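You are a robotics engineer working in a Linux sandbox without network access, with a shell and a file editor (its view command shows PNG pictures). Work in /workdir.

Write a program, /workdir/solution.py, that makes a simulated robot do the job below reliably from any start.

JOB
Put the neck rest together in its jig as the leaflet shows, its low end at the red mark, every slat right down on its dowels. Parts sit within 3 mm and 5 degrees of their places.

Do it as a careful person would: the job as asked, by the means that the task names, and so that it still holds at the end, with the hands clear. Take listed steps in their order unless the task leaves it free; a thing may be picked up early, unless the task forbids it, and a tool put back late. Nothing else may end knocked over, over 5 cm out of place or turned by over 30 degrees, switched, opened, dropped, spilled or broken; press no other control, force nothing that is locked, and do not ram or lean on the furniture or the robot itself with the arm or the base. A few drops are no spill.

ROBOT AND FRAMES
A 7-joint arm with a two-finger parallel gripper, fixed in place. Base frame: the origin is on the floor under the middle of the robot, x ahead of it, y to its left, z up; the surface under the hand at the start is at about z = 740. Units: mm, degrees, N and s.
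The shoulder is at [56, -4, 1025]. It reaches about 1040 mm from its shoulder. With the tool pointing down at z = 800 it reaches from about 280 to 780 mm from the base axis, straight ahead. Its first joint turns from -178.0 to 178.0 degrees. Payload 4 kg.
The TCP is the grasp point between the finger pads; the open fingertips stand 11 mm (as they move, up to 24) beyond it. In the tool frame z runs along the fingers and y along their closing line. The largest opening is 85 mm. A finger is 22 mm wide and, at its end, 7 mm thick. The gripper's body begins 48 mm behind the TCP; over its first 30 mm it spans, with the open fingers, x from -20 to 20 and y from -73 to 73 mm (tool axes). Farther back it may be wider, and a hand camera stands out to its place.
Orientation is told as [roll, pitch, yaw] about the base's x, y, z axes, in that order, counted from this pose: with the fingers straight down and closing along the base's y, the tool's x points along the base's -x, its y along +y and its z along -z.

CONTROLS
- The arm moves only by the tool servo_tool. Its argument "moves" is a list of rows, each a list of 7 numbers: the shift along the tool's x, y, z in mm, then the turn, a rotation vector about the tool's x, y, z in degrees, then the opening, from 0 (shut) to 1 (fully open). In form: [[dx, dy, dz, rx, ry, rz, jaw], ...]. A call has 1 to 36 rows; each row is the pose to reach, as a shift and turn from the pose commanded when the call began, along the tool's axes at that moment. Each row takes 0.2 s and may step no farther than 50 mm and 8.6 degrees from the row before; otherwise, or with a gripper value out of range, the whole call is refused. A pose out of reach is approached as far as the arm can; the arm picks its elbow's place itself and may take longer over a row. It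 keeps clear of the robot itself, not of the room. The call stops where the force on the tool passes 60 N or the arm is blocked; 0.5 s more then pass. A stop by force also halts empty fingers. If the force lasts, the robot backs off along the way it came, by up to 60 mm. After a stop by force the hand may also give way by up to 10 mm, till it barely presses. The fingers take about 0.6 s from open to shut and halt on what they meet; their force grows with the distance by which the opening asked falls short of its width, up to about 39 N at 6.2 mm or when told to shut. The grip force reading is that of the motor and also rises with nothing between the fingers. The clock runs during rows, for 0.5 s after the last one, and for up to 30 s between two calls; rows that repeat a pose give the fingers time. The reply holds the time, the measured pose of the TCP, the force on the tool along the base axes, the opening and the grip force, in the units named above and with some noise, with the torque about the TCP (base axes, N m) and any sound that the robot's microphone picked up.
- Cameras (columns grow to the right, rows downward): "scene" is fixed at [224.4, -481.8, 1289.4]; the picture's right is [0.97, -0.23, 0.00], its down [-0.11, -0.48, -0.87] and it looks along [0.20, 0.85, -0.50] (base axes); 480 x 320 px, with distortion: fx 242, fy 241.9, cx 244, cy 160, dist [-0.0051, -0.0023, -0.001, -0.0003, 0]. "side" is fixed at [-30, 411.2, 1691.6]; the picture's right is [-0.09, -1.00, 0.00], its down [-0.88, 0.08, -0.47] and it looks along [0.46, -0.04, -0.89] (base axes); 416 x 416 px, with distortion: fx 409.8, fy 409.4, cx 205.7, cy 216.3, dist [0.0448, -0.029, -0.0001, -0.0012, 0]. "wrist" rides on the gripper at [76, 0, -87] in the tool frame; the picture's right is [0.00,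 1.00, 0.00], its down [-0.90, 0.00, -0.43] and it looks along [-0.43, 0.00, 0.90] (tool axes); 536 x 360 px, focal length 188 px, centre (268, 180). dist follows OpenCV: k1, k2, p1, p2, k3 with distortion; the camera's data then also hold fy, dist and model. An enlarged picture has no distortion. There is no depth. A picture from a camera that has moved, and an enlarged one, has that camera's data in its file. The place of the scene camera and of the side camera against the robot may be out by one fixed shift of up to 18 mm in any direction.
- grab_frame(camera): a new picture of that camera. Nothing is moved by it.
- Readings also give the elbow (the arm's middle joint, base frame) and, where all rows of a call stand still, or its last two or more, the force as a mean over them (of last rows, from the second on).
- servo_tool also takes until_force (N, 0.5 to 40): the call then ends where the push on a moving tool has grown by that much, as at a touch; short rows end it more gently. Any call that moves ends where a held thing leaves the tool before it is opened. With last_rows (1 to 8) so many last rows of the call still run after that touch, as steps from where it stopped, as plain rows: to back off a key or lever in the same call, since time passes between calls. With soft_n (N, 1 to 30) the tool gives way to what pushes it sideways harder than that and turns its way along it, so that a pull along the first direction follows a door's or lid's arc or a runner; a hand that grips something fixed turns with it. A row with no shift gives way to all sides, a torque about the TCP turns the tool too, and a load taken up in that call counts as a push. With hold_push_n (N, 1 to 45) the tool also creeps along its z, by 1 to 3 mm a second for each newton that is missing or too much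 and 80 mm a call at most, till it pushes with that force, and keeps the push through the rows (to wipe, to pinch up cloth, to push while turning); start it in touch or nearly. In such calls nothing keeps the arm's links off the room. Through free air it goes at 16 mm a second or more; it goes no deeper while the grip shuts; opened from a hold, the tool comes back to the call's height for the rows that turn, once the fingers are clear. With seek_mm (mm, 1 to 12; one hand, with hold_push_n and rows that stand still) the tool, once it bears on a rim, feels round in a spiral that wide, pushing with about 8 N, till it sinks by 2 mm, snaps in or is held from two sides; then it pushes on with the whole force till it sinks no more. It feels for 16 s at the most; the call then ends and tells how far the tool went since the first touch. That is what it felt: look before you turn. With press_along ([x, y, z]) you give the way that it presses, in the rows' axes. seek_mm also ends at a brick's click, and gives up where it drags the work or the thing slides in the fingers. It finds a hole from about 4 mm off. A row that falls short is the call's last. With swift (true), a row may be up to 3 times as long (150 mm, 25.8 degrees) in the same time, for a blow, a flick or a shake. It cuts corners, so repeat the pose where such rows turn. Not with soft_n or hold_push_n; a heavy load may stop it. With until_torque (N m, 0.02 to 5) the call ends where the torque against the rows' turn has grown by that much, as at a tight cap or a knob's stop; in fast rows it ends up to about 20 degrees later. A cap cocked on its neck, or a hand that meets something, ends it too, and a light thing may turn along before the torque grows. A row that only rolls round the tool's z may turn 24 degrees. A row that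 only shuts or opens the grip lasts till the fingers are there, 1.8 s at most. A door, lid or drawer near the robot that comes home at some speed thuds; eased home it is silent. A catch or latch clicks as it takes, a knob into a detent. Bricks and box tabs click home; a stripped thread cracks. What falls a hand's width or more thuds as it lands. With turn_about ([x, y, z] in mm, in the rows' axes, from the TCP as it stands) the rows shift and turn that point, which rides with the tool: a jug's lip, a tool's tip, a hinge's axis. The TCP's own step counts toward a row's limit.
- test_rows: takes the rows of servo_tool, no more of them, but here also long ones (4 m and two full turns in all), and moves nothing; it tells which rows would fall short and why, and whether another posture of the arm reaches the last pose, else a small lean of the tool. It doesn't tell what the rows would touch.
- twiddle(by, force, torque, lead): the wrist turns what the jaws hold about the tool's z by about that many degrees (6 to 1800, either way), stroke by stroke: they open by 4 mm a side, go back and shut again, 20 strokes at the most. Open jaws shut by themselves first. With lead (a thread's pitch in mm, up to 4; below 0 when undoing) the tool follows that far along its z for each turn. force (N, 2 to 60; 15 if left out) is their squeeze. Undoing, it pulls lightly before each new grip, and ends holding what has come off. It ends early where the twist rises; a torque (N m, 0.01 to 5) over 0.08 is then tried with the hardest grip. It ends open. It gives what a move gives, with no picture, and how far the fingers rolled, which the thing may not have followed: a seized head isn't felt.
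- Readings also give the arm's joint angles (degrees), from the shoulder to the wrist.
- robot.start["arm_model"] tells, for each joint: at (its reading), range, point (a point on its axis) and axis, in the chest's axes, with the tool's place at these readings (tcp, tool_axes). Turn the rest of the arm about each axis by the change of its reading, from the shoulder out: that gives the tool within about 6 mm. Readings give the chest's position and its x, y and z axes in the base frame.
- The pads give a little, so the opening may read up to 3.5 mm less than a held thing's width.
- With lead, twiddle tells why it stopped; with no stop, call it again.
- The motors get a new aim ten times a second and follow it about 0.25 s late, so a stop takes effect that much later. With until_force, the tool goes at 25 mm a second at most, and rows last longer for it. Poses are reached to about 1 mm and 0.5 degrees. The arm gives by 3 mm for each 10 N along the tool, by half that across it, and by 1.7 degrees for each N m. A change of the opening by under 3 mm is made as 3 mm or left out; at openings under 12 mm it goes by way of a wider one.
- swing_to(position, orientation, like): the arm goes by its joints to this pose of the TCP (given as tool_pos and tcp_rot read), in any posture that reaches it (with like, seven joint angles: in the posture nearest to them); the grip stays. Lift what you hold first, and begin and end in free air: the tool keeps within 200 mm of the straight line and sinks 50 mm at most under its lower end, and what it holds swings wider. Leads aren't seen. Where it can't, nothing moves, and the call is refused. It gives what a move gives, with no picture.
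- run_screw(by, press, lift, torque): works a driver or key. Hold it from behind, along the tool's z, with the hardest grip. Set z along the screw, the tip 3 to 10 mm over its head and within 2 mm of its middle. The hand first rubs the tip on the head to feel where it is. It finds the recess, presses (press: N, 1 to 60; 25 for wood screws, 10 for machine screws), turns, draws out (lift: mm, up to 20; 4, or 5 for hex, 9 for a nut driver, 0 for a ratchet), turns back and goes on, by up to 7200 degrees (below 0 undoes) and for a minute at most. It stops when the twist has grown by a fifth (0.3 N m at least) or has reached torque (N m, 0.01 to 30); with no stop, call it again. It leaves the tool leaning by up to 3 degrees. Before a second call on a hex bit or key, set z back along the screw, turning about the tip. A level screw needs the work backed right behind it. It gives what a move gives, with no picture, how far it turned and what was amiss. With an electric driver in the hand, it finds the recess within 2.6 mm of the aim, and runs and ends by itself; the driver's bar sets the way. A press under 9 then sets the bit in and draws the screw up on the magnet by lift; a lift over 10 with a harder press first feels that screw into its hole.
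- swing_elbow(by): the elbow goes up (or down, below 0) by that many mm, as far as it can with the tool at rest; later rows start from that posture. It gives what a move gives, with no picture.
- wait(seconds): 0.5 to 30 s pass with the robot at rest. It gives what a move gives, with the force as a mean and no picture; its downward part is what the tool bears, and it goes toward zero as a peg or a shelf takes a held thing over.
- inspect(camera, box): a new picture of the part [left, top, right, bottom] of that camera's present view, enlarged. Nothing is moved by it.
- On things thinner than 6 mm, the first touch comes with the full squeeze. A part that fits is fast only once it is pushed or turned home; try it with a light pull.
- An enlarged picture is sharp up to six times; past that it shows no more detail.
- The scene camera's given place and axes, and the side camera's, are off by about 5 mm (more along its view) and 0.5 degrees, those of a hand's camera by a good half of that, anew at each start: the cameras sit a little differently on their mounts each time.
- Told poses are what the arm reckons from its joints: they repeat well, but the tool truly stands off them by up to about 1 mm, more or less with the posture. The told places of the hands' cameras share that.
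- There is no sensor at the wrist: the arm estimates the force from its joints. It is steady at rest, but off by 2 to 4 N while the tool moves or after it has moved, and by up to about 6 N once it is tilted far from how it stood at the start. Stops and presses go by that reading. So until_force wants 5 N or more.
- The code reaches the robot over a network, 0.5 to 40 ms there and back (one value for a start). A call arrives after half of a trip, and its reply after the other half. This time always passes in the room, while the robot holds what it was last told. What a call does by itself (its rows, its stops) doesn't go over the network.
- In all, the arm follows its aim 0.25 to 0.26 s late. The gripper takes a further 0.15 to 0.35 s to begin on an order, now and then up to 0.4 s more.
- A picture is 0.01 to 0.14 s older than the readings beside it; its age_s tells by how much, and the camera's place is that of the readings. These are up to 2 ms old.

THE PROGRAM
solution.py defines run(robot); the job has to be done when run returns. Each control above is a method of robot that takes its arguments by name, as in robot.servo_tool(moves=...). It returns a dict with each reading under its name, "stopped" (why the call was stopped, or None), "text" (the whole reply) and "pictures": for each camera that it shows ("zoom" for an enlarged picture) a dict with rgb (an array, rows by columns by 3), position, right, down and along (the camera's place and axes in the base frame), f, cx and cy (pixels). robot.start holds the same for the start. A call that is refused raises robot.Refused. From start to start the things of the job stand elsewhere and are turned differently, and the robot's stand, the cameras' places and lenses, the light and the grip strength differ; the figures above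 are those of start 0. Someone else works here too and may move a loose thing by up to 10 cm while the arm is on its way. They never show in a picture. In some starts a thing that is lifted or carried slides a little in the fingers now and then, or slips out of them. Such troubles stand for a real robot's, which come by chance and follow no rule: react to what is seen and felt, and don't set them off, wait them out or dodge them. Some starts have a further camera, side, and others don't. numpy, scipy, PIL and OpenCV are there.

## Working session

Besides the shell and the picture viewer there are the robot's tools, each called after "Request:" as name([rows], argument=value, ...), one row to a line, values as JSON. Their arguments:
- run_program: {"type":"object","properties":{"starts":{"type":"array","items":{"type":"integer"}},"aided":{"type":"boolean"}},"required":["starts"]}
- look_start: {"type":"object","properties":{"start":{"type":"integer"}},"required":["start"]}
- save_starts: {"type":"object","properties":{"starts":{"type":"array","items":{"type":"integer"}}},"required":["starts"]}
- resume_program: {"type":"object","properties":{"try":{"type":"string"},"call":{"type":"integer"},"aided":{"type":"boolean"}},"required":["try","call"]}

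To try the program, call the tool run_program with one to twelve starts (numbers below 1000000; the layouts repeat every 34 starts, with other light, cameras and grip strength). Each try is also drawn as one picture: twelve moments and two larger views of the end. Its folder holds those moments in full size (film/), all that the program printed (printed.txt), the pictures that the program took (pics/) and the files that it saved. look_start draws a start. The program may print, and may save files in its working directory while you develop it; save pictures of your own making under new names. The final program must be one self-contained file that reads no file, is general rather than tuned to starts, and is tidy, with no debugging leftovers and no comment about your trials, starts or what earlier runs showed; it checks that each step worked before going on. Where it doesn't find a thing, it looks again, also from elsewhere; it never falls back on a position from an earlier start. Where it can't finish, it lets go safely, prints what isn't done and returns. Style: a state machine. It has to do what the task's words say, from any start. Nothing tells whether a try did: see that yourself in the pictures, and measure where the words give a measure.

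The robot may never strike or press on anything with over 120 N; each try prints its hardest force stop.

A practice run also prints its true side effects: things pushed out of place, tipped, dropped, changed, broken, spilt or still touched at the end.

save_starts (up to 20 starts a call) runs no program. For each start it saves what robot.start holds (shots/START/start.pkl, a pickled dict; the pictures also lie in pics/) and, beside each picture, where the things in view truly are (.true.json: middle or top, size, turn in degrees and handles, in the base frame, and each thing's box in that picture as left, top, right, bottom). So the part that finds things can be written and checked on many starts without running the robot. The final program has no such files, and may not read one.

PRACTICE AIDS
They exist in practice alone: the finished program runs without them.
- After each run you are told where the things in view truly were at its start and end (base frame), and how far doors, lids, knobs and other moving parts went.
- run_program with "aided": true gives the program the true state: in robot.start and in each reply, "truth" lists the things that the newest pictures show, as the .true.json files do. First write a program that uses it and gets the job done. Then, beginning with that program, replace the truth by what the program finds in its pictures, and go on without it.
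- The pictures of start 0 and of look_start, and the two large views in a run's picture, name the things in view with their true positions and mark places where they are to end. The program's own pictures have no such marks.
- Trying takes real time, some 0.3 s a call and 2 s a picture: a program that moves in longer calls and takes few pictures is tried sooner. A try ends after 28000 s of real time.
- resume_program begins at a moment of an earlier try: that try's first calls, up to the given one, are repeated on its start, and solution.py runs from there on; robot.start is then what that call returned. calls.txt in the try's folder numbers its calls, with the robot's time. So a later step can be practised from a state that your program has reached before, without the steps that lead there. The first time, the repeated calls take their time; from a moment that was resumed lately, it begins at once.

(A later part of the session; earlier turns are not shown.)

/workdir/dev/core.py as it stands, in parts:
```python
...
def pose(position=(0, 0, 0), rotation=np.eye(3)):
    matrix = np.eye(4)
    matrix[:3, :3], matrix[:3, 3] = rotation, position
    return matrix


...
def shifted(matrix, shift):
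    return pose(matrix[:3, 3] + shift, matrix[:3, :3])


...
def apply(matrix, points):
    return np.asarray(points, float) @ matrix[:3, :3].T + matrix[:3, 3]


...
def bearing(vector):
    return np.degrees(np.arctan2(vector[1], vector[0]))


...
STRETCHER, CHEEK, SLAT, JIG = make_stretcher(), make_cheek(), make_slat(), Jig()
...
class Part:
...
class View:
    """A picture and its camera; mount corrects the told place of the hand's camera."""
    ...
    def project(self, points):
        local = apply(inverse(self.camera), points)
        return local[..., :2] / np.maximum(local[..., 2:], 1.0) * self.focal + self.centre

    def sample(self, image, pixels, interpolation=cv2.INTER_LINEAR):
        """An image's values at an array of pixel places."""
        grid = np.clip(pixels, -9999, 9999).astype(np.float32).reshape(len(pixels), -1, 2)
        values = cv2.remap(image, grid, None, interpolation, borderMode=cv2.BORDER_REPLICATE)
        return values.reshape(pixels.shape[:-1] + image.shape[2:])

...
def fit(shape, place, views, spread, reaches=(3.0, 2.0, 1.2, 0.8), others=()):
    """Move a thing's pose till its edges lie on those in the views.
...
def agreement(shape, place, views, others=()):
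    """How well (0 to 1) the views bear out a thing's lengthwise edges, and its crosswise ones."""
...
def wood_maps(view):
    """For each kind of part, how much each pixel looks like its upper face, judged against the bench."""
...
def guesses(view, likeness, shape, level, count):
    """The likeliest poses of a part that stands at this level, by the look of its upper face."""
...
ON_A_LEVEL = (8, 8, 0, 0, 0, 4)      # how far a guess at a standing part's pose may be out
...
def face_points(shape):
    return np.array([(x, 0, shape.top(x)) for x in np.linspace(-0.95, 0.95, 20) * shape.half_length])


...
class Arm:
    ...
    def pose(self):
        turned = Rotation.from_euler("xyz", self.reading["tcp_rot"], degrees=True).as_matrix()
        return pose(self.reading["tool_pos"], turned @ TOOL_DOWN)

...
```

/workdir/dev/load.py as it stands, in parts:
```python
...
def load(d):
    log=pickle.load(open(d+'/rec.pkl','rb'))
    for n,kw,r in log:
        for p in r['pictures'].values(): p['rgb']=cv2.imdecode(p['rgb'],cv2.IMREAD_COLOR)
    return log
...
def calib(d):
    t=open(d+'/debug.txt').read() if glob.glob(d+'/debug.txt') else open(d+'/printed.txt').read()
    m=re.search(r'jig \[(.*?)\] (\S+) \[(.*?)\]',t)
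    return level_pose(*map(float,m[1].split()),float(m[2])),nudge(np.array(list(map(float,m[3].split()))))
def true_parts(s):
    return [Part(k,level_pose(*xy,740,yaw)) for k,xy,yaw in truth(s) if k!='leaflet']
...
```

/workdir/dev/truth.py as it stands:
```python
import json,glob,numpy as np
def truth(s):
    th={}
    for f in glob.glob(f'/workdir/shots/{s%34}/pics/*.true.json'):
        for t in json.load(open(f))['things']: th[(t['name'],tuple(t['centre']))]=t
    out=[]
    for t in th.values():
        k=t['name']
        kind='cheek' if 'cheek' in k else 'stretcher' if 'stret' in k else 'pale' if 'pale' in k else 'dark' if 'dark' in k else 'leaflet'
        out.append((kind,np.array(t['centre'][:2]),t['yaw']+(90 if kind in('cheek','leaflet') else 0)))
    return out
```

View /workdir/view/a.png

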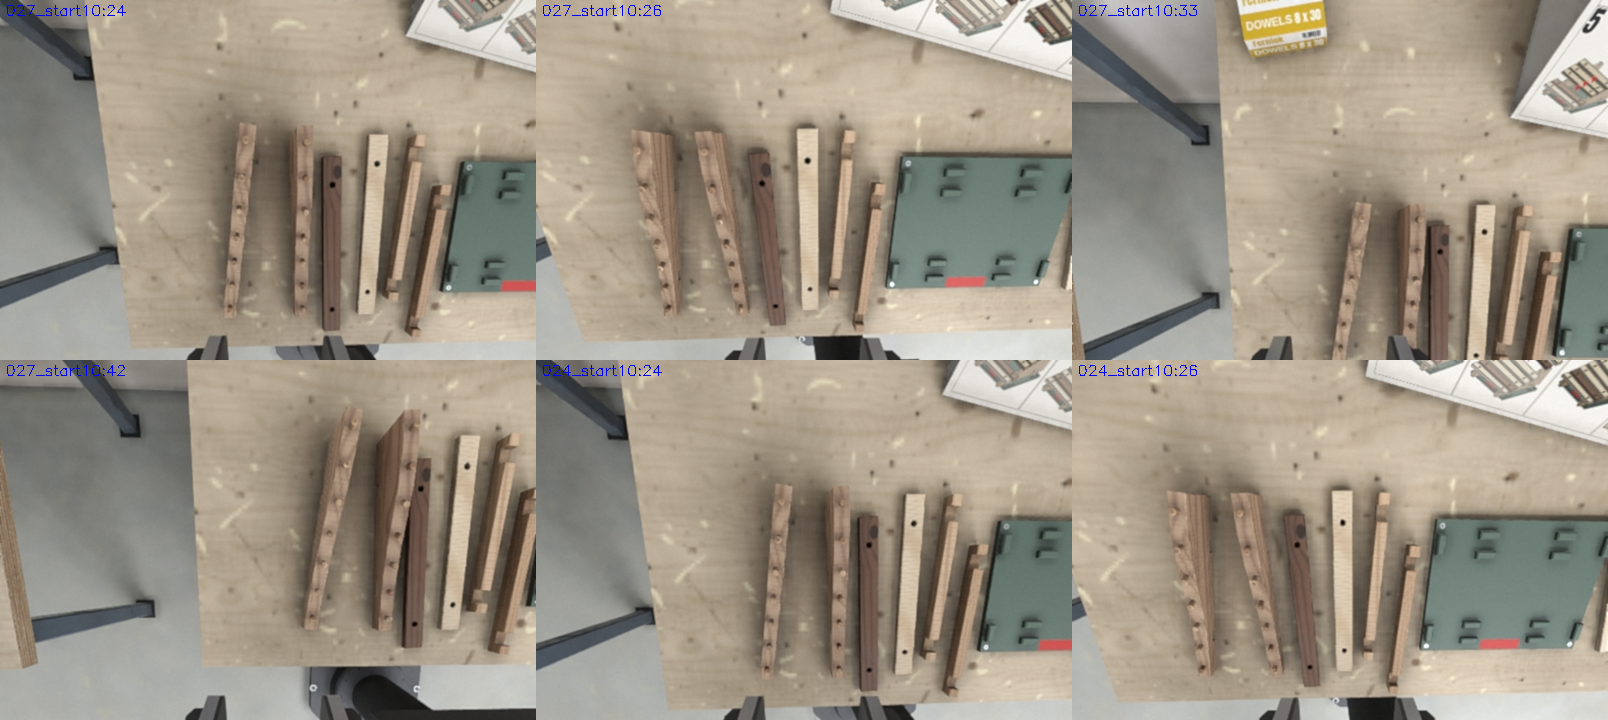

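```bash
cd /workdir && cat > dev/t3.py <<'P'
from load import *
d='runs/027_start10'; log=load(d); jig,m=calib(d); level=jig[2,3]-12
for ids in ((24,26),(33,35),(42,44)):
    vs=[View(list(log[i-1][2]['pictures'].values())[0],m,40) for i in ids]
    maps=[wood_maps(v) for v in vs]; known=[Part('jig',jig)]
    print(ids)
    for v,w in zip(vs,maps):
        for g in guesses(v,w['cheek'],CHEEK,level,6):
            p=fit(CHEEK,g,vs,ON_A_LEVEL,(6.0,4.0,2.5,1.8),known)
            face=apply(p,face_points(CHEEK))
            wooden=np.max([vv.sample(ww['cheek'],vv.project(face)) for vv,ww in zip(vs,maps)],0).mean()
            print('  ',g[:2,3],round(bearing(g[:3,0])),'->',p[:2,3],round(bearing(p[:3,0]),1),np.array(agreement(CHEEK,p,vs,known)),round(wooden,2))
        print()
    for t in true_parts(10):
        if t.kind=='cheek':
            p=fit(CHEEK,shifted(t.pose,Z*(level-740)),vs,ON_A_LEVEL,(4.0,2.5,1.8),known); print(' true',t.pose[:2,3],p[:2,3],bearing(p[:3,0]),np.array(agreement(CHEEK,p,vs,known)))
    if ids[0]==24: cv2.imwrite('view/a.png',np.hstack([(w['cheek']*255).astype(np.uint8) for w in maps]))
P
python3 dev/t3.py
```

```text
(24, 26)
   [467.48 335.21] -8 -> [470.44 336.55] -7.8 [0.54 0.5 ] 0.85
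   [487.48 335.21] 174 -> [488.43 334.12] 172.4 [0.36 0.19] 0.88
   [479.48 243.21] 178 -> [479.45 243.28] 177.7 [0.28 0.18] 0.79
   [495.48 243.21] 2 -> [495.72 243.29] 2.3 [0.29 0.13] 0.79
   [407.48 343.21] -8 -> [408.85 344.54] -7.8 [0.35 0.19] 0.6
   [535.48 327.21] -8 -> [535.03 327.91] -7.9 [0.33 0.16] 0.74

   [474.52 335.6 ] -8 -> [470.44 336.55] -7.8 [0.54 0.5 ] 0.85
   [470.52 239.6 ] 0 -> [469.25 239.82] 0.4 [0.31 0.3 ] 0.87
   [474.52 243.6 ] -170 -> [476.54 243.61] -169.5 [0.25 0.18] 0.73
   [498.52  79.6 ] -2 -> [498.3   79.48] -1.1 [0.25 0.14] 0.83
   [438.52  35.6 ] 2 -> [437.76  35.64] 2.5 [0.27 0.16] 0.81
   [474.52  83.6 ] 174 -> [474.15  83.11] 173.6 [0.22 0.19] 0.73

 true [470. 244.] [468.94 242.93] 2.4518991343662497 [0.52 0.46]
 true [471. 338.] [470.44 336.55] -7.834671534315046 [0.54 0.5 ]
(33, 35)
   [511.64 330.39] -8 -> [511.25 331.15] -7.9 [0.37 0.28] 0.81
   [479.64 334.39] 170 -> [478.02 334.32] 171.1 [0.31 0.21] 0.95
   [551.64 326.39] 172 -> [550.79 324.77] 171.6 [0.26 0.21] 0.7
   [443.64 342.39] -8 -> [444.23 340.65] -7.6 [0.39 0.27] 0.9
   [511.64  94.39] 8 -> [510.17  92.97] 7.6 [0.24 0.16] 0.71
   [495.64 242.39] 4 -> [495.61 241.65] 4.2 [0.28 0.15] 0.83

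   [508.67 243.3 ] 2 -> [510.06 245.8 ] 2.2 [0.35 0.26] 0.73
   [468.67 335.3 ] -8 -> [470.78 337.19] -7.9 [0.52 0.46] 0.93
   [528.67 247.3 ] -174 -> [529.47 247.83] -174.5 [0.28 0.17] 0.64
   [552.67  83.3 ] 2 -> [553.33  84.09] 2.4 [0.22 0.13] 0.7
   [476.67  87.3 ] 172 -> [476.31  88.7 ] 171.0 [0.29 0.19] 0.74
   [500.67  35.3 ] 2 -> [499.9   35.51] 2.4 [0.22 0.14] 0.65

 true [470. 244.] [468.83 243.54] 2.409536761533906 [0.54 0.45]
 true [471. 338.] [470.78 337.19] -7.925951210076452 [0.52 0.46]Traceback (most recent call last):
  File "/workdir/dev/t3.py", line 4, in <module>
    vs=[View(list(log[i-1][2]['pictures'].values())[0],m,40) for i in ids]
             ~~~~~~~~~~~~~~~~~~~~~~~~~~~~~~~~~~~~~~^^^
IndexError: list index out of range
```

View /workdir/view/a.png

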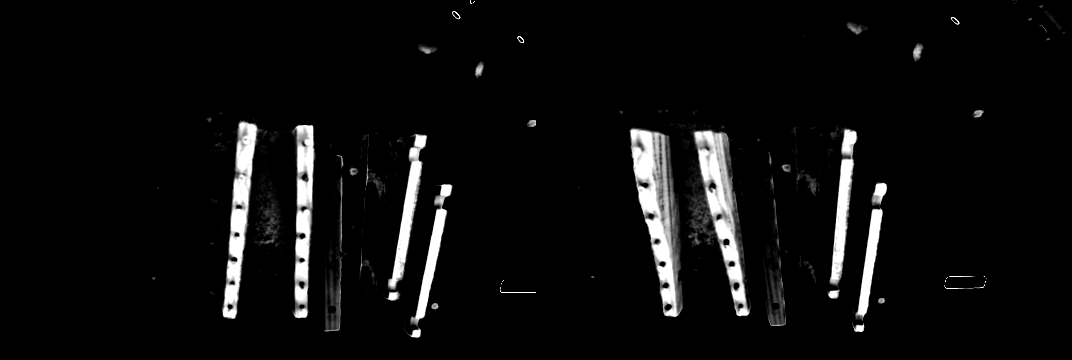

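```bash
cd /workdir && grep -E "== step|in place|restored|rediscover cheek \[\(|rediscover pale \[\(" runs/027_start10/debug.txt | cut -c1-200 | sed -n 1,60p
```

```text
[53] == step 0 stretcher [416.43  26.81 739.02] roll -0.0 hand [ 0.84 -0.   32.48] [-0.03  0.   -1.  ] 26.0 5.32 True 0 0
[75] in place stretcher [ 0.27  0.01 -0.   -0.   -0.    0.12] 0.42
[75] == step 1 stretcher [484.32  75.64 739.02] roll 0.0 hand [ 0.84 -0.   32.48] [-0.03  0.   -1.  ] 26.0 4.54 True 0 0
[98] in place stretcher [-1.05  0.01 -0.   -0.    0.   -0.36] 0.39
[98] == step 2 cheek [470.46 336.59 739.02] roll 0.0 hand [17.6   0.   59.22] [ 0.31 -0.   -0.95] 30.0 1.32 True 0 0
[119] in place cheek [ 1.4   0.84  0.    0.    0.   -0.39] 0.3
[126] in place cheek [-0.52 -0.37  0.   -0.   -0.    0.13] 0.15
[126] in place pale [-2.26 -1.34 -0.   -0.   -0.   -0.11] 0.24
[126] in place pale [-1.49  0.26  0.    0.   -0.   -0.09] 0.05
[126] in place pale [-1.49  0.26  0.    0.   -0.   -0.09] 0.05
[165] in place cheek [-0.98 -0.21  0.    0.   -0.    0.13] 0.17
[165] in place pale [-0.32 -0.01 -0.   -0.   -0.    0.39] 0.24
[203] in place cheek [-1.01 -0.47  0.   -0.   -0.    0.17] 0.14
[203] in place pale [ 0.08 -0.13  0.   -0.    0.   -0.36] 0.23
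[203] rediscover cheek [(array([ 491.22, -249.17,  792.55]), 0, 0.26)]
[234] == step 2 cheek [ 474.7  -249.45  755.77] roll -0.38 hand [17.6   0.   59.22] [ 0.31 -0.   -0.95] 30.0 1.18 True 0 0
[253] in place cheek [ 0.83  0.99  0.    0.    0.   -0.53] 0.3
[260] in place cheek [-1.19 -0.91  0.   -0.    0.    0.05] 0.15
[260] in place pale [ 0.05 -0.31  0.   -0.   -0.   -0.07] 0.24
[260] rediscover cheek [(array([ 490.46, -249.33,  792.73]), 0, 0.26), (array([ 490.43, -249.42,  792.05]), 0, 0.27)]
[291] == step 2 cheek [ 474.08 -249.64  755.19] roll -0.39 hand [17.6   0.   59.22] [ 0.31 -0.   -0.95] 30.0 1.3 True 0 0
[309] in place cheek [ 0.74  0.85  0.    0.    0.   -0.14] 0.3
[316] in place cheek [-0.89 -0.55  0.   -0.    0.    0.04] 0.15
[316] in place pale [ 0.06  0.44  0.   -0.   -0.    0.  ] 0.22
[354] in place cheek [-1.17 -0.36  0.   -0.   -0.    0.07] 0.15
[354] in place pale [-0.48 -0.15  0.   -0.    0.    0.68] 0.21
[392] in place cheek [-1.04 -0.57  0.   -0.   -0.    0.07] 0.15
[392] in place pale [ 0.37  0.17  0.   -0.    0.   -0.61] 0.23
[430] in place cheek [-0.79 -0.76  0.   -0.   -0.    0.04] 0.16
[430] in place pale [ 0.26 -0.09  0.   -0.    0.   -0.01] 0.25
[469] in place cheek [-1.21 -0.59  0.    0.    0.    0.06] 0.16
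[469] in place pale [-0.57  0.17 -0.   -0.   -0.    0.29] 0.23
[508] in place cheek [-1.04 -0.44  0.   -0.   -0.    0.07] 0.13
[508] in place pale [ 0.5   0.09  0.   -0.   -0.   -0.3 ] 0.22
[508] rediscover cheek [(array([ 490.6 , -249.16,  792.78]), 0, 0.26), (array([ 490.61, -249.15,  792.8 ]), 0, 0.26)]
[539] == step 2 cheek [ 474.   -249.48  756.03] roll -0.39 hand [17.6   0.   59.22] [ 0.31 -0.   -0.95] 30.0 1.15 True 0 0
[571] in place cheek [-0.02  0.43  0.    0.    0.   -0.63] 0.3
[578] in place cheek [-0.9  -0.51  0.   -0.   -0.    0.04] 0.16
[578] in place pale [-0.13  0.03  0.   -0.   -0.    0.01] 0.24
[616] in place cheek [-1.17 -0.79  0.   -0.   -0.    0.06] 0.15
[616] in place pale [-0.41 -0.06  0.   -0.    0.   -0.01] 0.21
[654] in place cheek [-0.99 -1.03  0.   -0.   -0.    0.06] 0.13
[654] in place pale [ 0.32 -0.56 -0.   -0.   -0.   -0.06] 0.21
[654] rediscover cheek [(array([ 489.67, -250.11,  792.73]), 0, 0.24)]
[686] == step 2 cheek [ 473.21 -250.31  755.92] roll -0.38 hand [17.6   0.   59.22] [ 0.31 -0.   -0.95] 30.0 1.23 True 0 0
[713] in place cheek [ 1.36  1.09  0.    0.    0.   -0.34] 0.29
[720] in place cheek [-0.77 -0.7   0.   -0.   -0.    0.05] 0.14
[720] in place pale [ 0.1   0.32  0.   -0.   -0.   -0.02] 0.22
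[720] rediscover cheek [(array([ 491.23, -249.09,  792.78]), 0, 0.25)]
[752] == step 2 cheek [ 474.75 -249.35  755.98] roll -0.34 hand [17.6   0.   59.22] [ 0.31 -0.   -0.95] 30.0 1.18 True 0 0
[782] in place cheek [ 1.19  0.52  0.   -0.    0.   -0.53] 0.29
[789] in place cheek [-1.13 -0.54  0.   -0.   -0.    0.12] 0.13
[789] in place pale [ 0.16  0.21  0.   -0.    0.    0.08] 0.22
[789] rediscover cheek [(array([ 490.99, -249.42,  793.28]), 0, 0.26)]
[820] == step 2 cheek [ 474.59 -249.67  756.44] roll -0.38 hand [17.6   0.   59.22] [ 0.31 -0.   -0.95] 30.0 1.21 True 0 0
[842] in place cheek [ 1.44  0.64  0.    0.    0.   -0.46] 0.27
[849] in place cheek [-1.2  -0.48  0.   -0.   -0.    0.09] 0.15
[849] in place pale [ 0.04  0.28  0.   -0.   -0.    0.06] 0.24
[887] in place cheek [-1.41 -1.03  0.    0.    0.    0.09] 0.17
[887] in place pale [-0.46 -0.47 -0.   -0.   -0.   -0.07] 0.25
```

```bash
cd /workdir && awk -F'[][]' '$2>=130 && $2<=480' runs/027_start5/debug.txt | grep -v -E "confirm|   flat|elbow|route|approach \[|\] down|\] shut|HELD|slide \[-?0\. +-?0\. +-?0\.\]" | cut -c1-230 | head -150
```

```text
[130] jiggled [ 4.3  -1.72 -1.75  1.62 -0.43 -0.24] [1.7, 2.0, 0.3] seek stopped in row 6: it sank and bears again, or is held from two sides; the commanded pose is now the measured one
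[131] in hand [0.01 0.05 1.65] 0.28 [-1.44  0.07  2.   -0.04  0.27 -0.02] 0.44 20.0
[131]    truth dowelled cheek in part [-0.52 -0.02  0.25] in tool [-0.46  0.02 -0.35] -90.0 1
[135] in place cheek [-0.26  0.01 -0.    0.   -0.   -0.71] 0.45
[135] == step 4 pale [ 429.25 -331.78  739.51] roll 0.0 hand [ 7.26 -0.   27.75] [-0.31  0.   -0.95] 39.0 2.79 True 0 0
[144] taken [-0.01 -0.23  0.    0.   -0.    0.03] 0.73
[144]    truth pale drilled slat in part [0.18 0.46 0.94] in tool [ 0.13  0.46 -0.95] -4.0 0
[145] AIM OFF [ 2.48  0.78  0.   -0.   -0.    0.82]
[147] in hand [-0.    0.01 -0.15] 0.62 [ 0.12 -0.06  0.22  0.01 -0.17 -0.03] 0.63 28.9
[147]    truth pale drilled slat in part [ 0.09 -0.22  0.09] in tool [-0.06 -0.22 -0.11] -89.0 4
[149] insert True [-0.72 -0.65 14.86  0.08 -0.07 -0.01] [0.7, 0.8, 1.1] [21.2, 26.1, 40.2, 137.0, -0.3, 13.7, -74.6]
[150] jiggled [-2.46 -2.8   7.68  0.2   0.77 -0.59] [-0.7, 2.1, 0.4] seek stopped in row 6: it sank and bears again, or is held from two sides; the commanded pose is now the measured one
[151] in hand [-0.06 -0.3   4.47] 0.71 [-0.18 -0.11  2.03 -0.01  1.8   0.14] 0.74 29.1
[151]    truth pale drilled slat in part [ 0.03 -0.48 -3.72] in tool [-1.19 -0.48  3.52] -90.0 5
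[152] jiggled [-2.72 -3.9  11.42  0.01  0.89 -0.81] [-0.9, 1.5, 11.8] jiggle None
[153] in hand [-0.06 -0.27 -0.12] 0.66 [ 0.19  0.05 -2.32 -0.03  2.07  0.18] 0.72 28.9
[153]    truth pale drilled slat in part [ 0.26  0.3  -2.98] in tool [-1.18  0.3   2.74] -90.0 6
[155] in hand [ 0.   -0.    0.03] 0.6 [ 0.31  0.2  -2.06 -0.02  1.96  0.14] 0.64 28.9
[155]    truth pale drilled slat in part [ 0.53 -0.08 -2.98] in tool [-1.43 -0.07  2.67] -89.0 5
[158] insert True [ 0.16  0.16 18.16 -0.1   0.34 -0.12] [1.0, 1.2, -1.1] [22.5, 26.5, 41.3, 137.5, -1.3, 12.9, -74.4]
[159] jiggled [-2.17 -2.28 17.74 -0.38  0.6   0.59] [3.2, 2.3, 5.4] seek None
[160] in hand [ 0.01  0.07 -4.9 ] 0.7 [ 0.63  0.09 -3.68 -0.02 -0.16 -0.05] 0.72 28.9
[160]    truth pale drilled slat in part [0.74 0.05 2.73] in tool [ 0.15  0.05 -2.82] -88.0 5
[161] jiggled [-2.42 -1.19 12.51 -0.28  0.64 -0.04] [-0.8, 1.8, 12.2] jiggle None
[162] in hand [ 0.01  0.05 -0.64] 0.39 [ 0.79  0.05  1.54 -0.03 -0.13 -0.37] 0.73 29.1
[162]    truth pale drilled slat in part [ 0.18 -0.04  1.59] in tool [ 0.33 -0.04 -1.57] -89.0 4
[164] in hand [-0.    0.   -0.06] 0.65 [ 0.17  0.01  0.53 -0.01 -0.28  0.01] 0.65 29.1
[164]    truth pale drilled slat in part [-0.33  0.2   1.29] in tool [ 0.71  0.2  -1.12] -88.0 4
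[166] insert True [-0.13  0.06 13.99 -0.42  0.18  0.  ] [2.1, 1.2, 2.5] [22.2, 26.6, 41.3, 137.9, -2.8, 12.1, -72.3]
[167] jiggled [-3.99 -0.89 -0.69 -1.02  2.   -1.24] [2.6, -0.4, 0.2] seek stopped in row 6: it sank and bears again, or is held from two sides; the commanded pose is now the measured one
[168] in hand [-0.07 -0.17 -2.04] 0.67 [ 0.35 -0.18 -0.65 -0.02 -0.76  0.08] 0.74 28.9
[168]    truth pale drilled slat in part [ 0.41 -0.12  3.34] in tool [ 0.66 -0.13 -3.3 ] -90.0 5
[172] pressed 0.18
[175] in place pale [-0.56  0.94  0.07 -0.    0.   -0.02] 0.55
[175] == step 5 dark [ 436.87 -513.85  739.51] roll -0.0 hand [ 7.26 -0.   27.75] [-0.31  0.   -0.95] 39.0 2.84 True 0 0
[184] taken [-0.25 -0.02 -0.   -0.   -0.   -0.  ] 0.75
[184]    truth dark drilled slat in part [0.35 0.45 1.01] in tool [-0.02  0.45 -1.06] 177.0 0
[185] AIM OFF [-1.5  -2.13  0.   -0.   -0.   -0.62]
[187] in hand [ 0.   -0.01 -0.08] 0.62 [-0.21 -0.07 -0.16  0.01 -0.16 -0.05] 0.61 28.9
[187]    truth dark drilled slat in part [ 0.35 -0.21  0.21] in tool [-0.27 -0.21 -0.31] -90.0 10
[189] insert True [-0.59  0.51 15.2   0.12 -0.08 -0.1 ] [1.0, 2.2, -0.6] [-78.7, 42.8, -53.8, 117.9, 21.5, 36.8, 106.3]
[190] jiggled [ 2.58 -0.16  8.01  0.39 -2.05 -0.93] [0.1, 1.0, 2.2] seek stopped in row 6: it sank and bears again, or is held from two sides; the commanded pose is now the measured one
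[191] in hand [-0.01 -0.05 -0.29] 0.48 [ 0.46 -0.03 -0.46 -0.01 -1.41 -0.13] 0.43 28.9
[191]    truth dark drilled slat in part [-0.03  0.17  0.35] in tool [ 0.14  0.17 -0.32] -92.0 11
[192] jiggled [ 2.61  0.69  7.67  0.28 -1.92 -1.33] [-1.1, 3.6, 11.3] jiggle None
[193] in hand [-0.01 -0.04 -4.21] 0.37 [ 0.36  0.14 -2.44  0.03 -0.2   0.25] 0.35 28.9
[193]    truth dark drilled slat in part [-0.08  0.32  4.73] in tool [ 1.53  0.34 -4.48] -92.0 11
[198] pressed 9.06
[199] pressed again 8.93
[210] in place pale [ 0.02 -0.43 -0.03 -0.    0.01 -0.1 ] 0.36
[210] in place pale [ 0.05 -1.07  0.    0.   -0.   -0.13] 0.41
[210] astray dark [ 386.87 -152.67  781.82] 90.61 -9.76 0.2 [0.11 0.1  0.1  0.08 0.08 0.08]
[210] rediscover dark []
[214] astray dark [467.23 200.4  776.66] -0.05 80.49 0.23 [0.15 0.11 0.   0.   0.   0.  ]
[214] rediscover dark [(array([467.23, 193.01, 777.9 ]), 80, 0.23)]
[214] survey [('dark', [-5.0, 340.0, -12.0]), ('pale', [-19.0, 278.0, -12.0]), ('pale', [25.0, -256.0, -12.0]), ('pale', [-4.0, -307.0, -12.0]), ('pale', [-42.0, -478.0, -12.0]), ('dark', [-7.0, 350.0, 25.0])] []
[214] == step 5 dark [467.23 200.4  776.66] roll 80.49 hand [-7.45 26.84  7.5 ] [ 0.31 -0.95 -0.  ] 25.0 15.53 False 90 50
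[228] in place pale [ 0.07  0.65  0.   -0.   -0.    0.09] 0.42
[228] astray dark [463.03 194.25 760.3 ] 179.68 -75.57 0.14 [0.11 0.11 0.09 0.08 0.05 0.  ]
[228] rediscover dark []
[232] astray dark [467.34 197.12 777.61] 179.94 -68.16 0.18 [0.21 0.19 0.17 0.   0.   0.  ]
[232] rediscover dark []
[236] astray dark [0. 0. 0. 0. 0. 0.]
[236] rediscover dark []
[241] astray dark [0.24 0.14 0.08 0.   0.   0.  ]
[241] rediscover dark []
[246] astray dark [0.2  0.19 0.18 0.15 0.01 0.  ]
[246] rediscover dark []
[252] astray dark [466.45 194.45 756.63] 179.99 -59.78 0.16 [0.16 0.15 0.15 0.11 0.1  0.08]
[252] rediscover dark []
[256] astray dark [0. 0. 0. 0. 0. 0.]
[256] rediscover dark []
[260] astray dark [ 393.47 -149.93  795.52] -92.33 12.76 0.57 [0.29 0.11 0.07 0.07 0.07 0.06]
[260] rediscover dark [(array([ 391.83, -149.41,  802.82]), 13, 0.57)]
[260] survey [('dark', [-5.0, 340.0, -12.0]), ('pale', [-19.0, 278.0, -12.0]), ('pale', [25.0, -256.0, -12.0]), ('pale', [-4.0, -307.0, -12.0]), ('pale', [-42.0, -478.0, -12.0]), ('dark', [-81.0, -1.0, 44.0])] []
[260] == step 5 dark [ 393.47 -149.93  795.52] roll 12.76 hand [42.26 -0.   34.25] [-0.31  0.   -0.95] 33.0 14.95 True 0 0
[268] taken [-0.35 -0.32  0.1  -0.   -0.01 -0.06] 0.0
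[274] straightened [-20.5, 13.1, 1.8, 88.4, -0.3, 78.6, 0.7] None
[278] in place pale [ 0.1  -0.43 -0.03  0.    0.01 -0.13] 0.38
[278] in place pale [ 0.02 -0.61  0.    0.    0.   -0.11] 0.45
[278] astray dark [0.09 0.08 0.07 0.06 0.06 0.06]
[278] rediscover dark [(array([ 391.55, -149.23,  803.63]), 13, 0.46)]
[278] survey [('dark', [-5.0, 340.0, -12.0]), ('pale', [-19.0, 278.0, -12.0]), ('pale', [25.0, -256.0, -12.0]), ('pale', [-4.0, -307.0, -12.0]), ('pale', [-42.0, -478.0, -12.0]), ('dark', [-81.0, -1.0, 45.0])] []
[278] == step 5 dark [ 393.25 -149.77  796.35] roll 13.3 hand [44.93 -0.   34.45] [-0.42  0.   -0.91] 33.0 14.59 True 0 0
[285] taken [-1.61  0.    0.1   0.01  0.02  0.1 ] 0.21
[285]    truth dark drilled slat in part [2.61 0.14 1.64] in tool [-1.67  0.14 -2.6 ] -93.0 11
[286] AIM OFF [-2.39  1.03  0.    0.   -0.    0.8 ]
[289] in hand [-0.02 -1.02 -6.21] 0.18 [ 2.93 -1.23 -6.06  0.04  0.83  0.9 ] 0.55 29.1
[289]    truth dark drilled slat in part [-2.06  0.37  4.59] in tool [ 3.77  0.33 -3.34] 93.0 12
[291] insert False [ 0.31  0.41  7.49  0.09 -0.13 -0.2 ] [-0.2, 0.4, 2.1] [39.6, 29.6, 48.6, 137.0, 9.4, 11.6, -98.7]
[295] pressed -3.12
[304] in place pale [-0.42  0.48  0.03  0.    0.08 -1.17] 0.04
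[304] in place pale [-0.27  0.28  0.    0.   -0.   -0.02] 0.46
[304] astray dark [ 389.26 -156.89  803.7 ] -90.3 4.27 0.4 [0.41 0.4  0.4  0.33 0.32 0.29]
[304] rediscover dark [(array([ 388.72, -154.07,  810.63]), 4, 0.4)]
[304] astray pale [ 460.8  -182.11  798.52] 5.83 -1.84 0.37 [0.39 0.39 0.38 0.38 0.38 0.38]
[304] rediscover pale [(array([ 460.72, -181.87,  806.01]), -2, 0.37)]
[304] survey [('dark', [-5.0, 340.0, -12.0]), ('pale', [-19.0, 278.0, -12.0]), ('pale', [25.0, -256.0, -12.0]), ('pale', [-4.0, -307.0, -12.0]), ('pale', [-42.0, -478.0, -12.0]), ('dark', [-85.0, -8.0, 52.0]), ('pale', [-14.0, -33
[304] == step 4 pale [ 460.8  -182.11  798.52] roll -1.84 hand [-7.26  0.   27.75] [ 0.31 -0.   -0.95] 39.0 3.55 True 0 0
[313] taken [-0.43  0.12  0.01  0.   -0.    0.04] 0.79
[313]    truth pale drilled slat in part [ 0.06  0.22 -0.87] in tool [-0.21 -0.22  0.85] -174.0 2
[314] AIM OFF [ 2.08 -1.56  0.    0.    0.   -0.87]
[316] in hand [-0.    0.04  0.59] 0.72 [ 0.52 -0.   -0.09  0.    0.01 -0.04] 0.75 28.9
[316]    truth pale drilled slat in part [ 0.67 -0.21  0.09] in tool [0.67 0.21 0.12] 89.0 4
[318] insert False [ 0.64  0.41  9.2   0.26 -0.28 -0.07] [0.1, 2.3, 5.0] [22.5, 28.2, 43.2, 136.9, -10.7, 13.2, -65.6]
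[319] jiggled [-0.66 -0.3   2.38  0.36 -0.45  1.78] [-0.2, 2.3, 0.7] seek stopped in row 6: it sank and bears again, or is held from two sides; the commanded pose is now the measured one
[320] in hand [0.08 0.68 5.09] 0.05 [ 1.68  0.33  6.55  0.15 -8.8  -0.2 ] 0.37 29.1
[320]    truth pale drilled slat in part [-0.8   0.09 -5.05] in tool [-1.59 -0.12  4.86] 90.0 17
[321] jiggled [ 1.11 -0.22  6.13  0.37 -9.13  1.77] [-1.8, 1.3, 9.2] jiggle None
[322] in hand [0.87 0.4  1.38] 0.22 [-0.88  0.24  0.2   0.01 -5.33  0.34] 0.34 29.1
[322]    truth pale drilled slat in part [ 0.34 -0.03 -4.44] in tool [0.04 0.01 4.45] 90.0 20
[324] in hand [0.   0.06 0.76] 0.32 [ 0.24 -0.24 -1.93  0.02 -2.32  0.13] 0.36 29.1
[324]    truth pale drilled slat in part [ 0.86 -0.75 -5.  ] in tool [0.53 0.72 5.05] 89.0 7
[326] insert False [ 0.48  0.12  9.78 -0.09 -0.57  0.04] [0.0, 2.0, 5.3] [-8.0, 24.4, 21.5, 131.9, -18.2, 21.0, -46.9]
[327] jiggled [-2.63 -4.66  2.86 -0.19  0.12 -0.12] [1.5, 0.8, 5.8] seek None
[328] in hand [-0.01  0.27  4.06] 0.05 [ 0.37 -0.32  1.27  0.11 -7.65 -0.16] 0.23 28.9
[328]    truth pale drilled slat in part [ 0.55 -0.25 -4.08] in tool [0.82 0.22 4.04] 88.0 15
[329] jiggled [-1.87 -5.43  0.46 -0.08 -7.73 -0.26] [0.4, 3.0, 11.4] jiggle None
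[330] in hand [0.11 0.06 0.81] 0.2 [-0.19 -0.04  0.2   0.01 -4.6   0.34] 0.31 29.1
[330]    truth pale drilled slat in part [ 0.79  0.03 -3.62] in tool [ 1.31 -0.06  3.47] 88.0 17
[332] in hand [-0.    0.01  0.08] 0.28 [ 0.31 -0.18 -1.53  0.02 -2.2   0.08] 0.3 29.1
[332]    truth pale drilled slat in part [ 0.64 -0.24 -3.59] in tool [1.16 0.21 3.46] 89.0 7
[334] insert False [ 0.42  0.47  9.3  -0.08 -0.5   0.07] [-0.4, 1.7, 2.9] [-26.9, 27.2, 11.5, 125.5, -26.2, 32.5, -30.7]
[335] jiggled [ 0.05  1.08  3.45  0.21 -0.34 -0.59] [1.0, 1.0, 1.0] seek stopped in row 6: it sank and bears again, or is held from two sides; the commanded pose is now the measured one
[336] in hand [0.02 0.32 4.37] 0.04 [-0.5  -0.23  1.26  0.09 -8.25 -0.02] 0.24 28.9
[336]    truth pale drilled slat in part [ 1.72  0.06 -4.26] in tool [ 2.87 -0.1   3.58] 87.0 15
[337] jiggled [ 0.09  1.79  4.14  0.46 -8.49 -0.47] [-0.9, 0.0, 11.3] jiggle None
[338] in hand [ 0.51  0.28 -4.48] 0.06 [ 1.96 -0.01 -5.04 -0.05 -5.84 -0.59] 0.34 29.1
[338]    truth pale drilled slat in part [1.14 0.16 1.13] in tool [ 0.62 -0.14 -1.48] 87.0 15
[339] put down at [  15. -195.  -12.] 0.0 0.0
[344] set [-32.8, 58.2, -0.4, 57.8, 11.1, 79.2, 29.3]
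[354] in place pale [ 0.35  0.31  0.   -0.   -0.    0.19] 0.03
[354] in place cheek [-0.93  0.07 -0.    0.   -0.    0.03] 0.04
[354] in place pale [ 0.38 -0.64 -0.   -0.    0.   -0.94] 0.04
[354] astray pale [0. 0. 0. 0. 0. 0.]
[354] rediscover pale [(array([ 467.85, -498.22,  747.01]), 0, 0.29)]
[354] astray pale [0. 0. 0. 0. 0. 0.]
[354] rediscover pale []
[354] astray cheek [ 579.97 -304.6   757.37] -82.04 0.11 0.29 [0.12 0.09 0.07 0.07 0.06 0.05]
[354] rediscover cheek [(array([ 582.51, -323.32,  793.  ]), 0, 0.29)]
[354] astray pale [ 490.94 -347.13  834.84] 0.99 -21.22 0.35 [0.39 0.39 0.39 0.39 0.39 0.39]
[354] rediscover pale [(array([ 490.1 , -344.43,  841.79]), -21, 0.35)]
[354] in place pale [ 1.95 -0.09 -0.    0.   -0.   -0.13] 0.04
[354] in place pale [-0.01 -0.81  0.   -0.    0.   -0.84] 0.04
[359] astray pale [0.16 0.13 0.13 0.13 0.13 0.13]
[359] rediscover pale []
[363] survey [('dark', [-5.0, 340.0, -12.0]), ('pale', [-19.0, 278.0, -12.0]), ('pale', [-42.0, -478.0, -12.0]), ('dark', [-85.0, -8.0, 52.0]), ('pale', [-6.0, -349.0, -12.0]), ('cheek', [106.0, -155.0, 6.0]), ('pale', [17.0, -198
[363] == step 2 cheek [ 579.97 -304.6   757.37] roll 0.11 hand [-17.4    0.    45.08] [ 0.31 -0.   -0.95] 30.0 6.75 True 0 0
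[371] taken [ 2.39  1.08  0.14  0.08 -0.   -1.39] 0.08
[379] in place pale [ 1.67  0.57  0.01 -0.02  0.07 -0.18] 0.06
```

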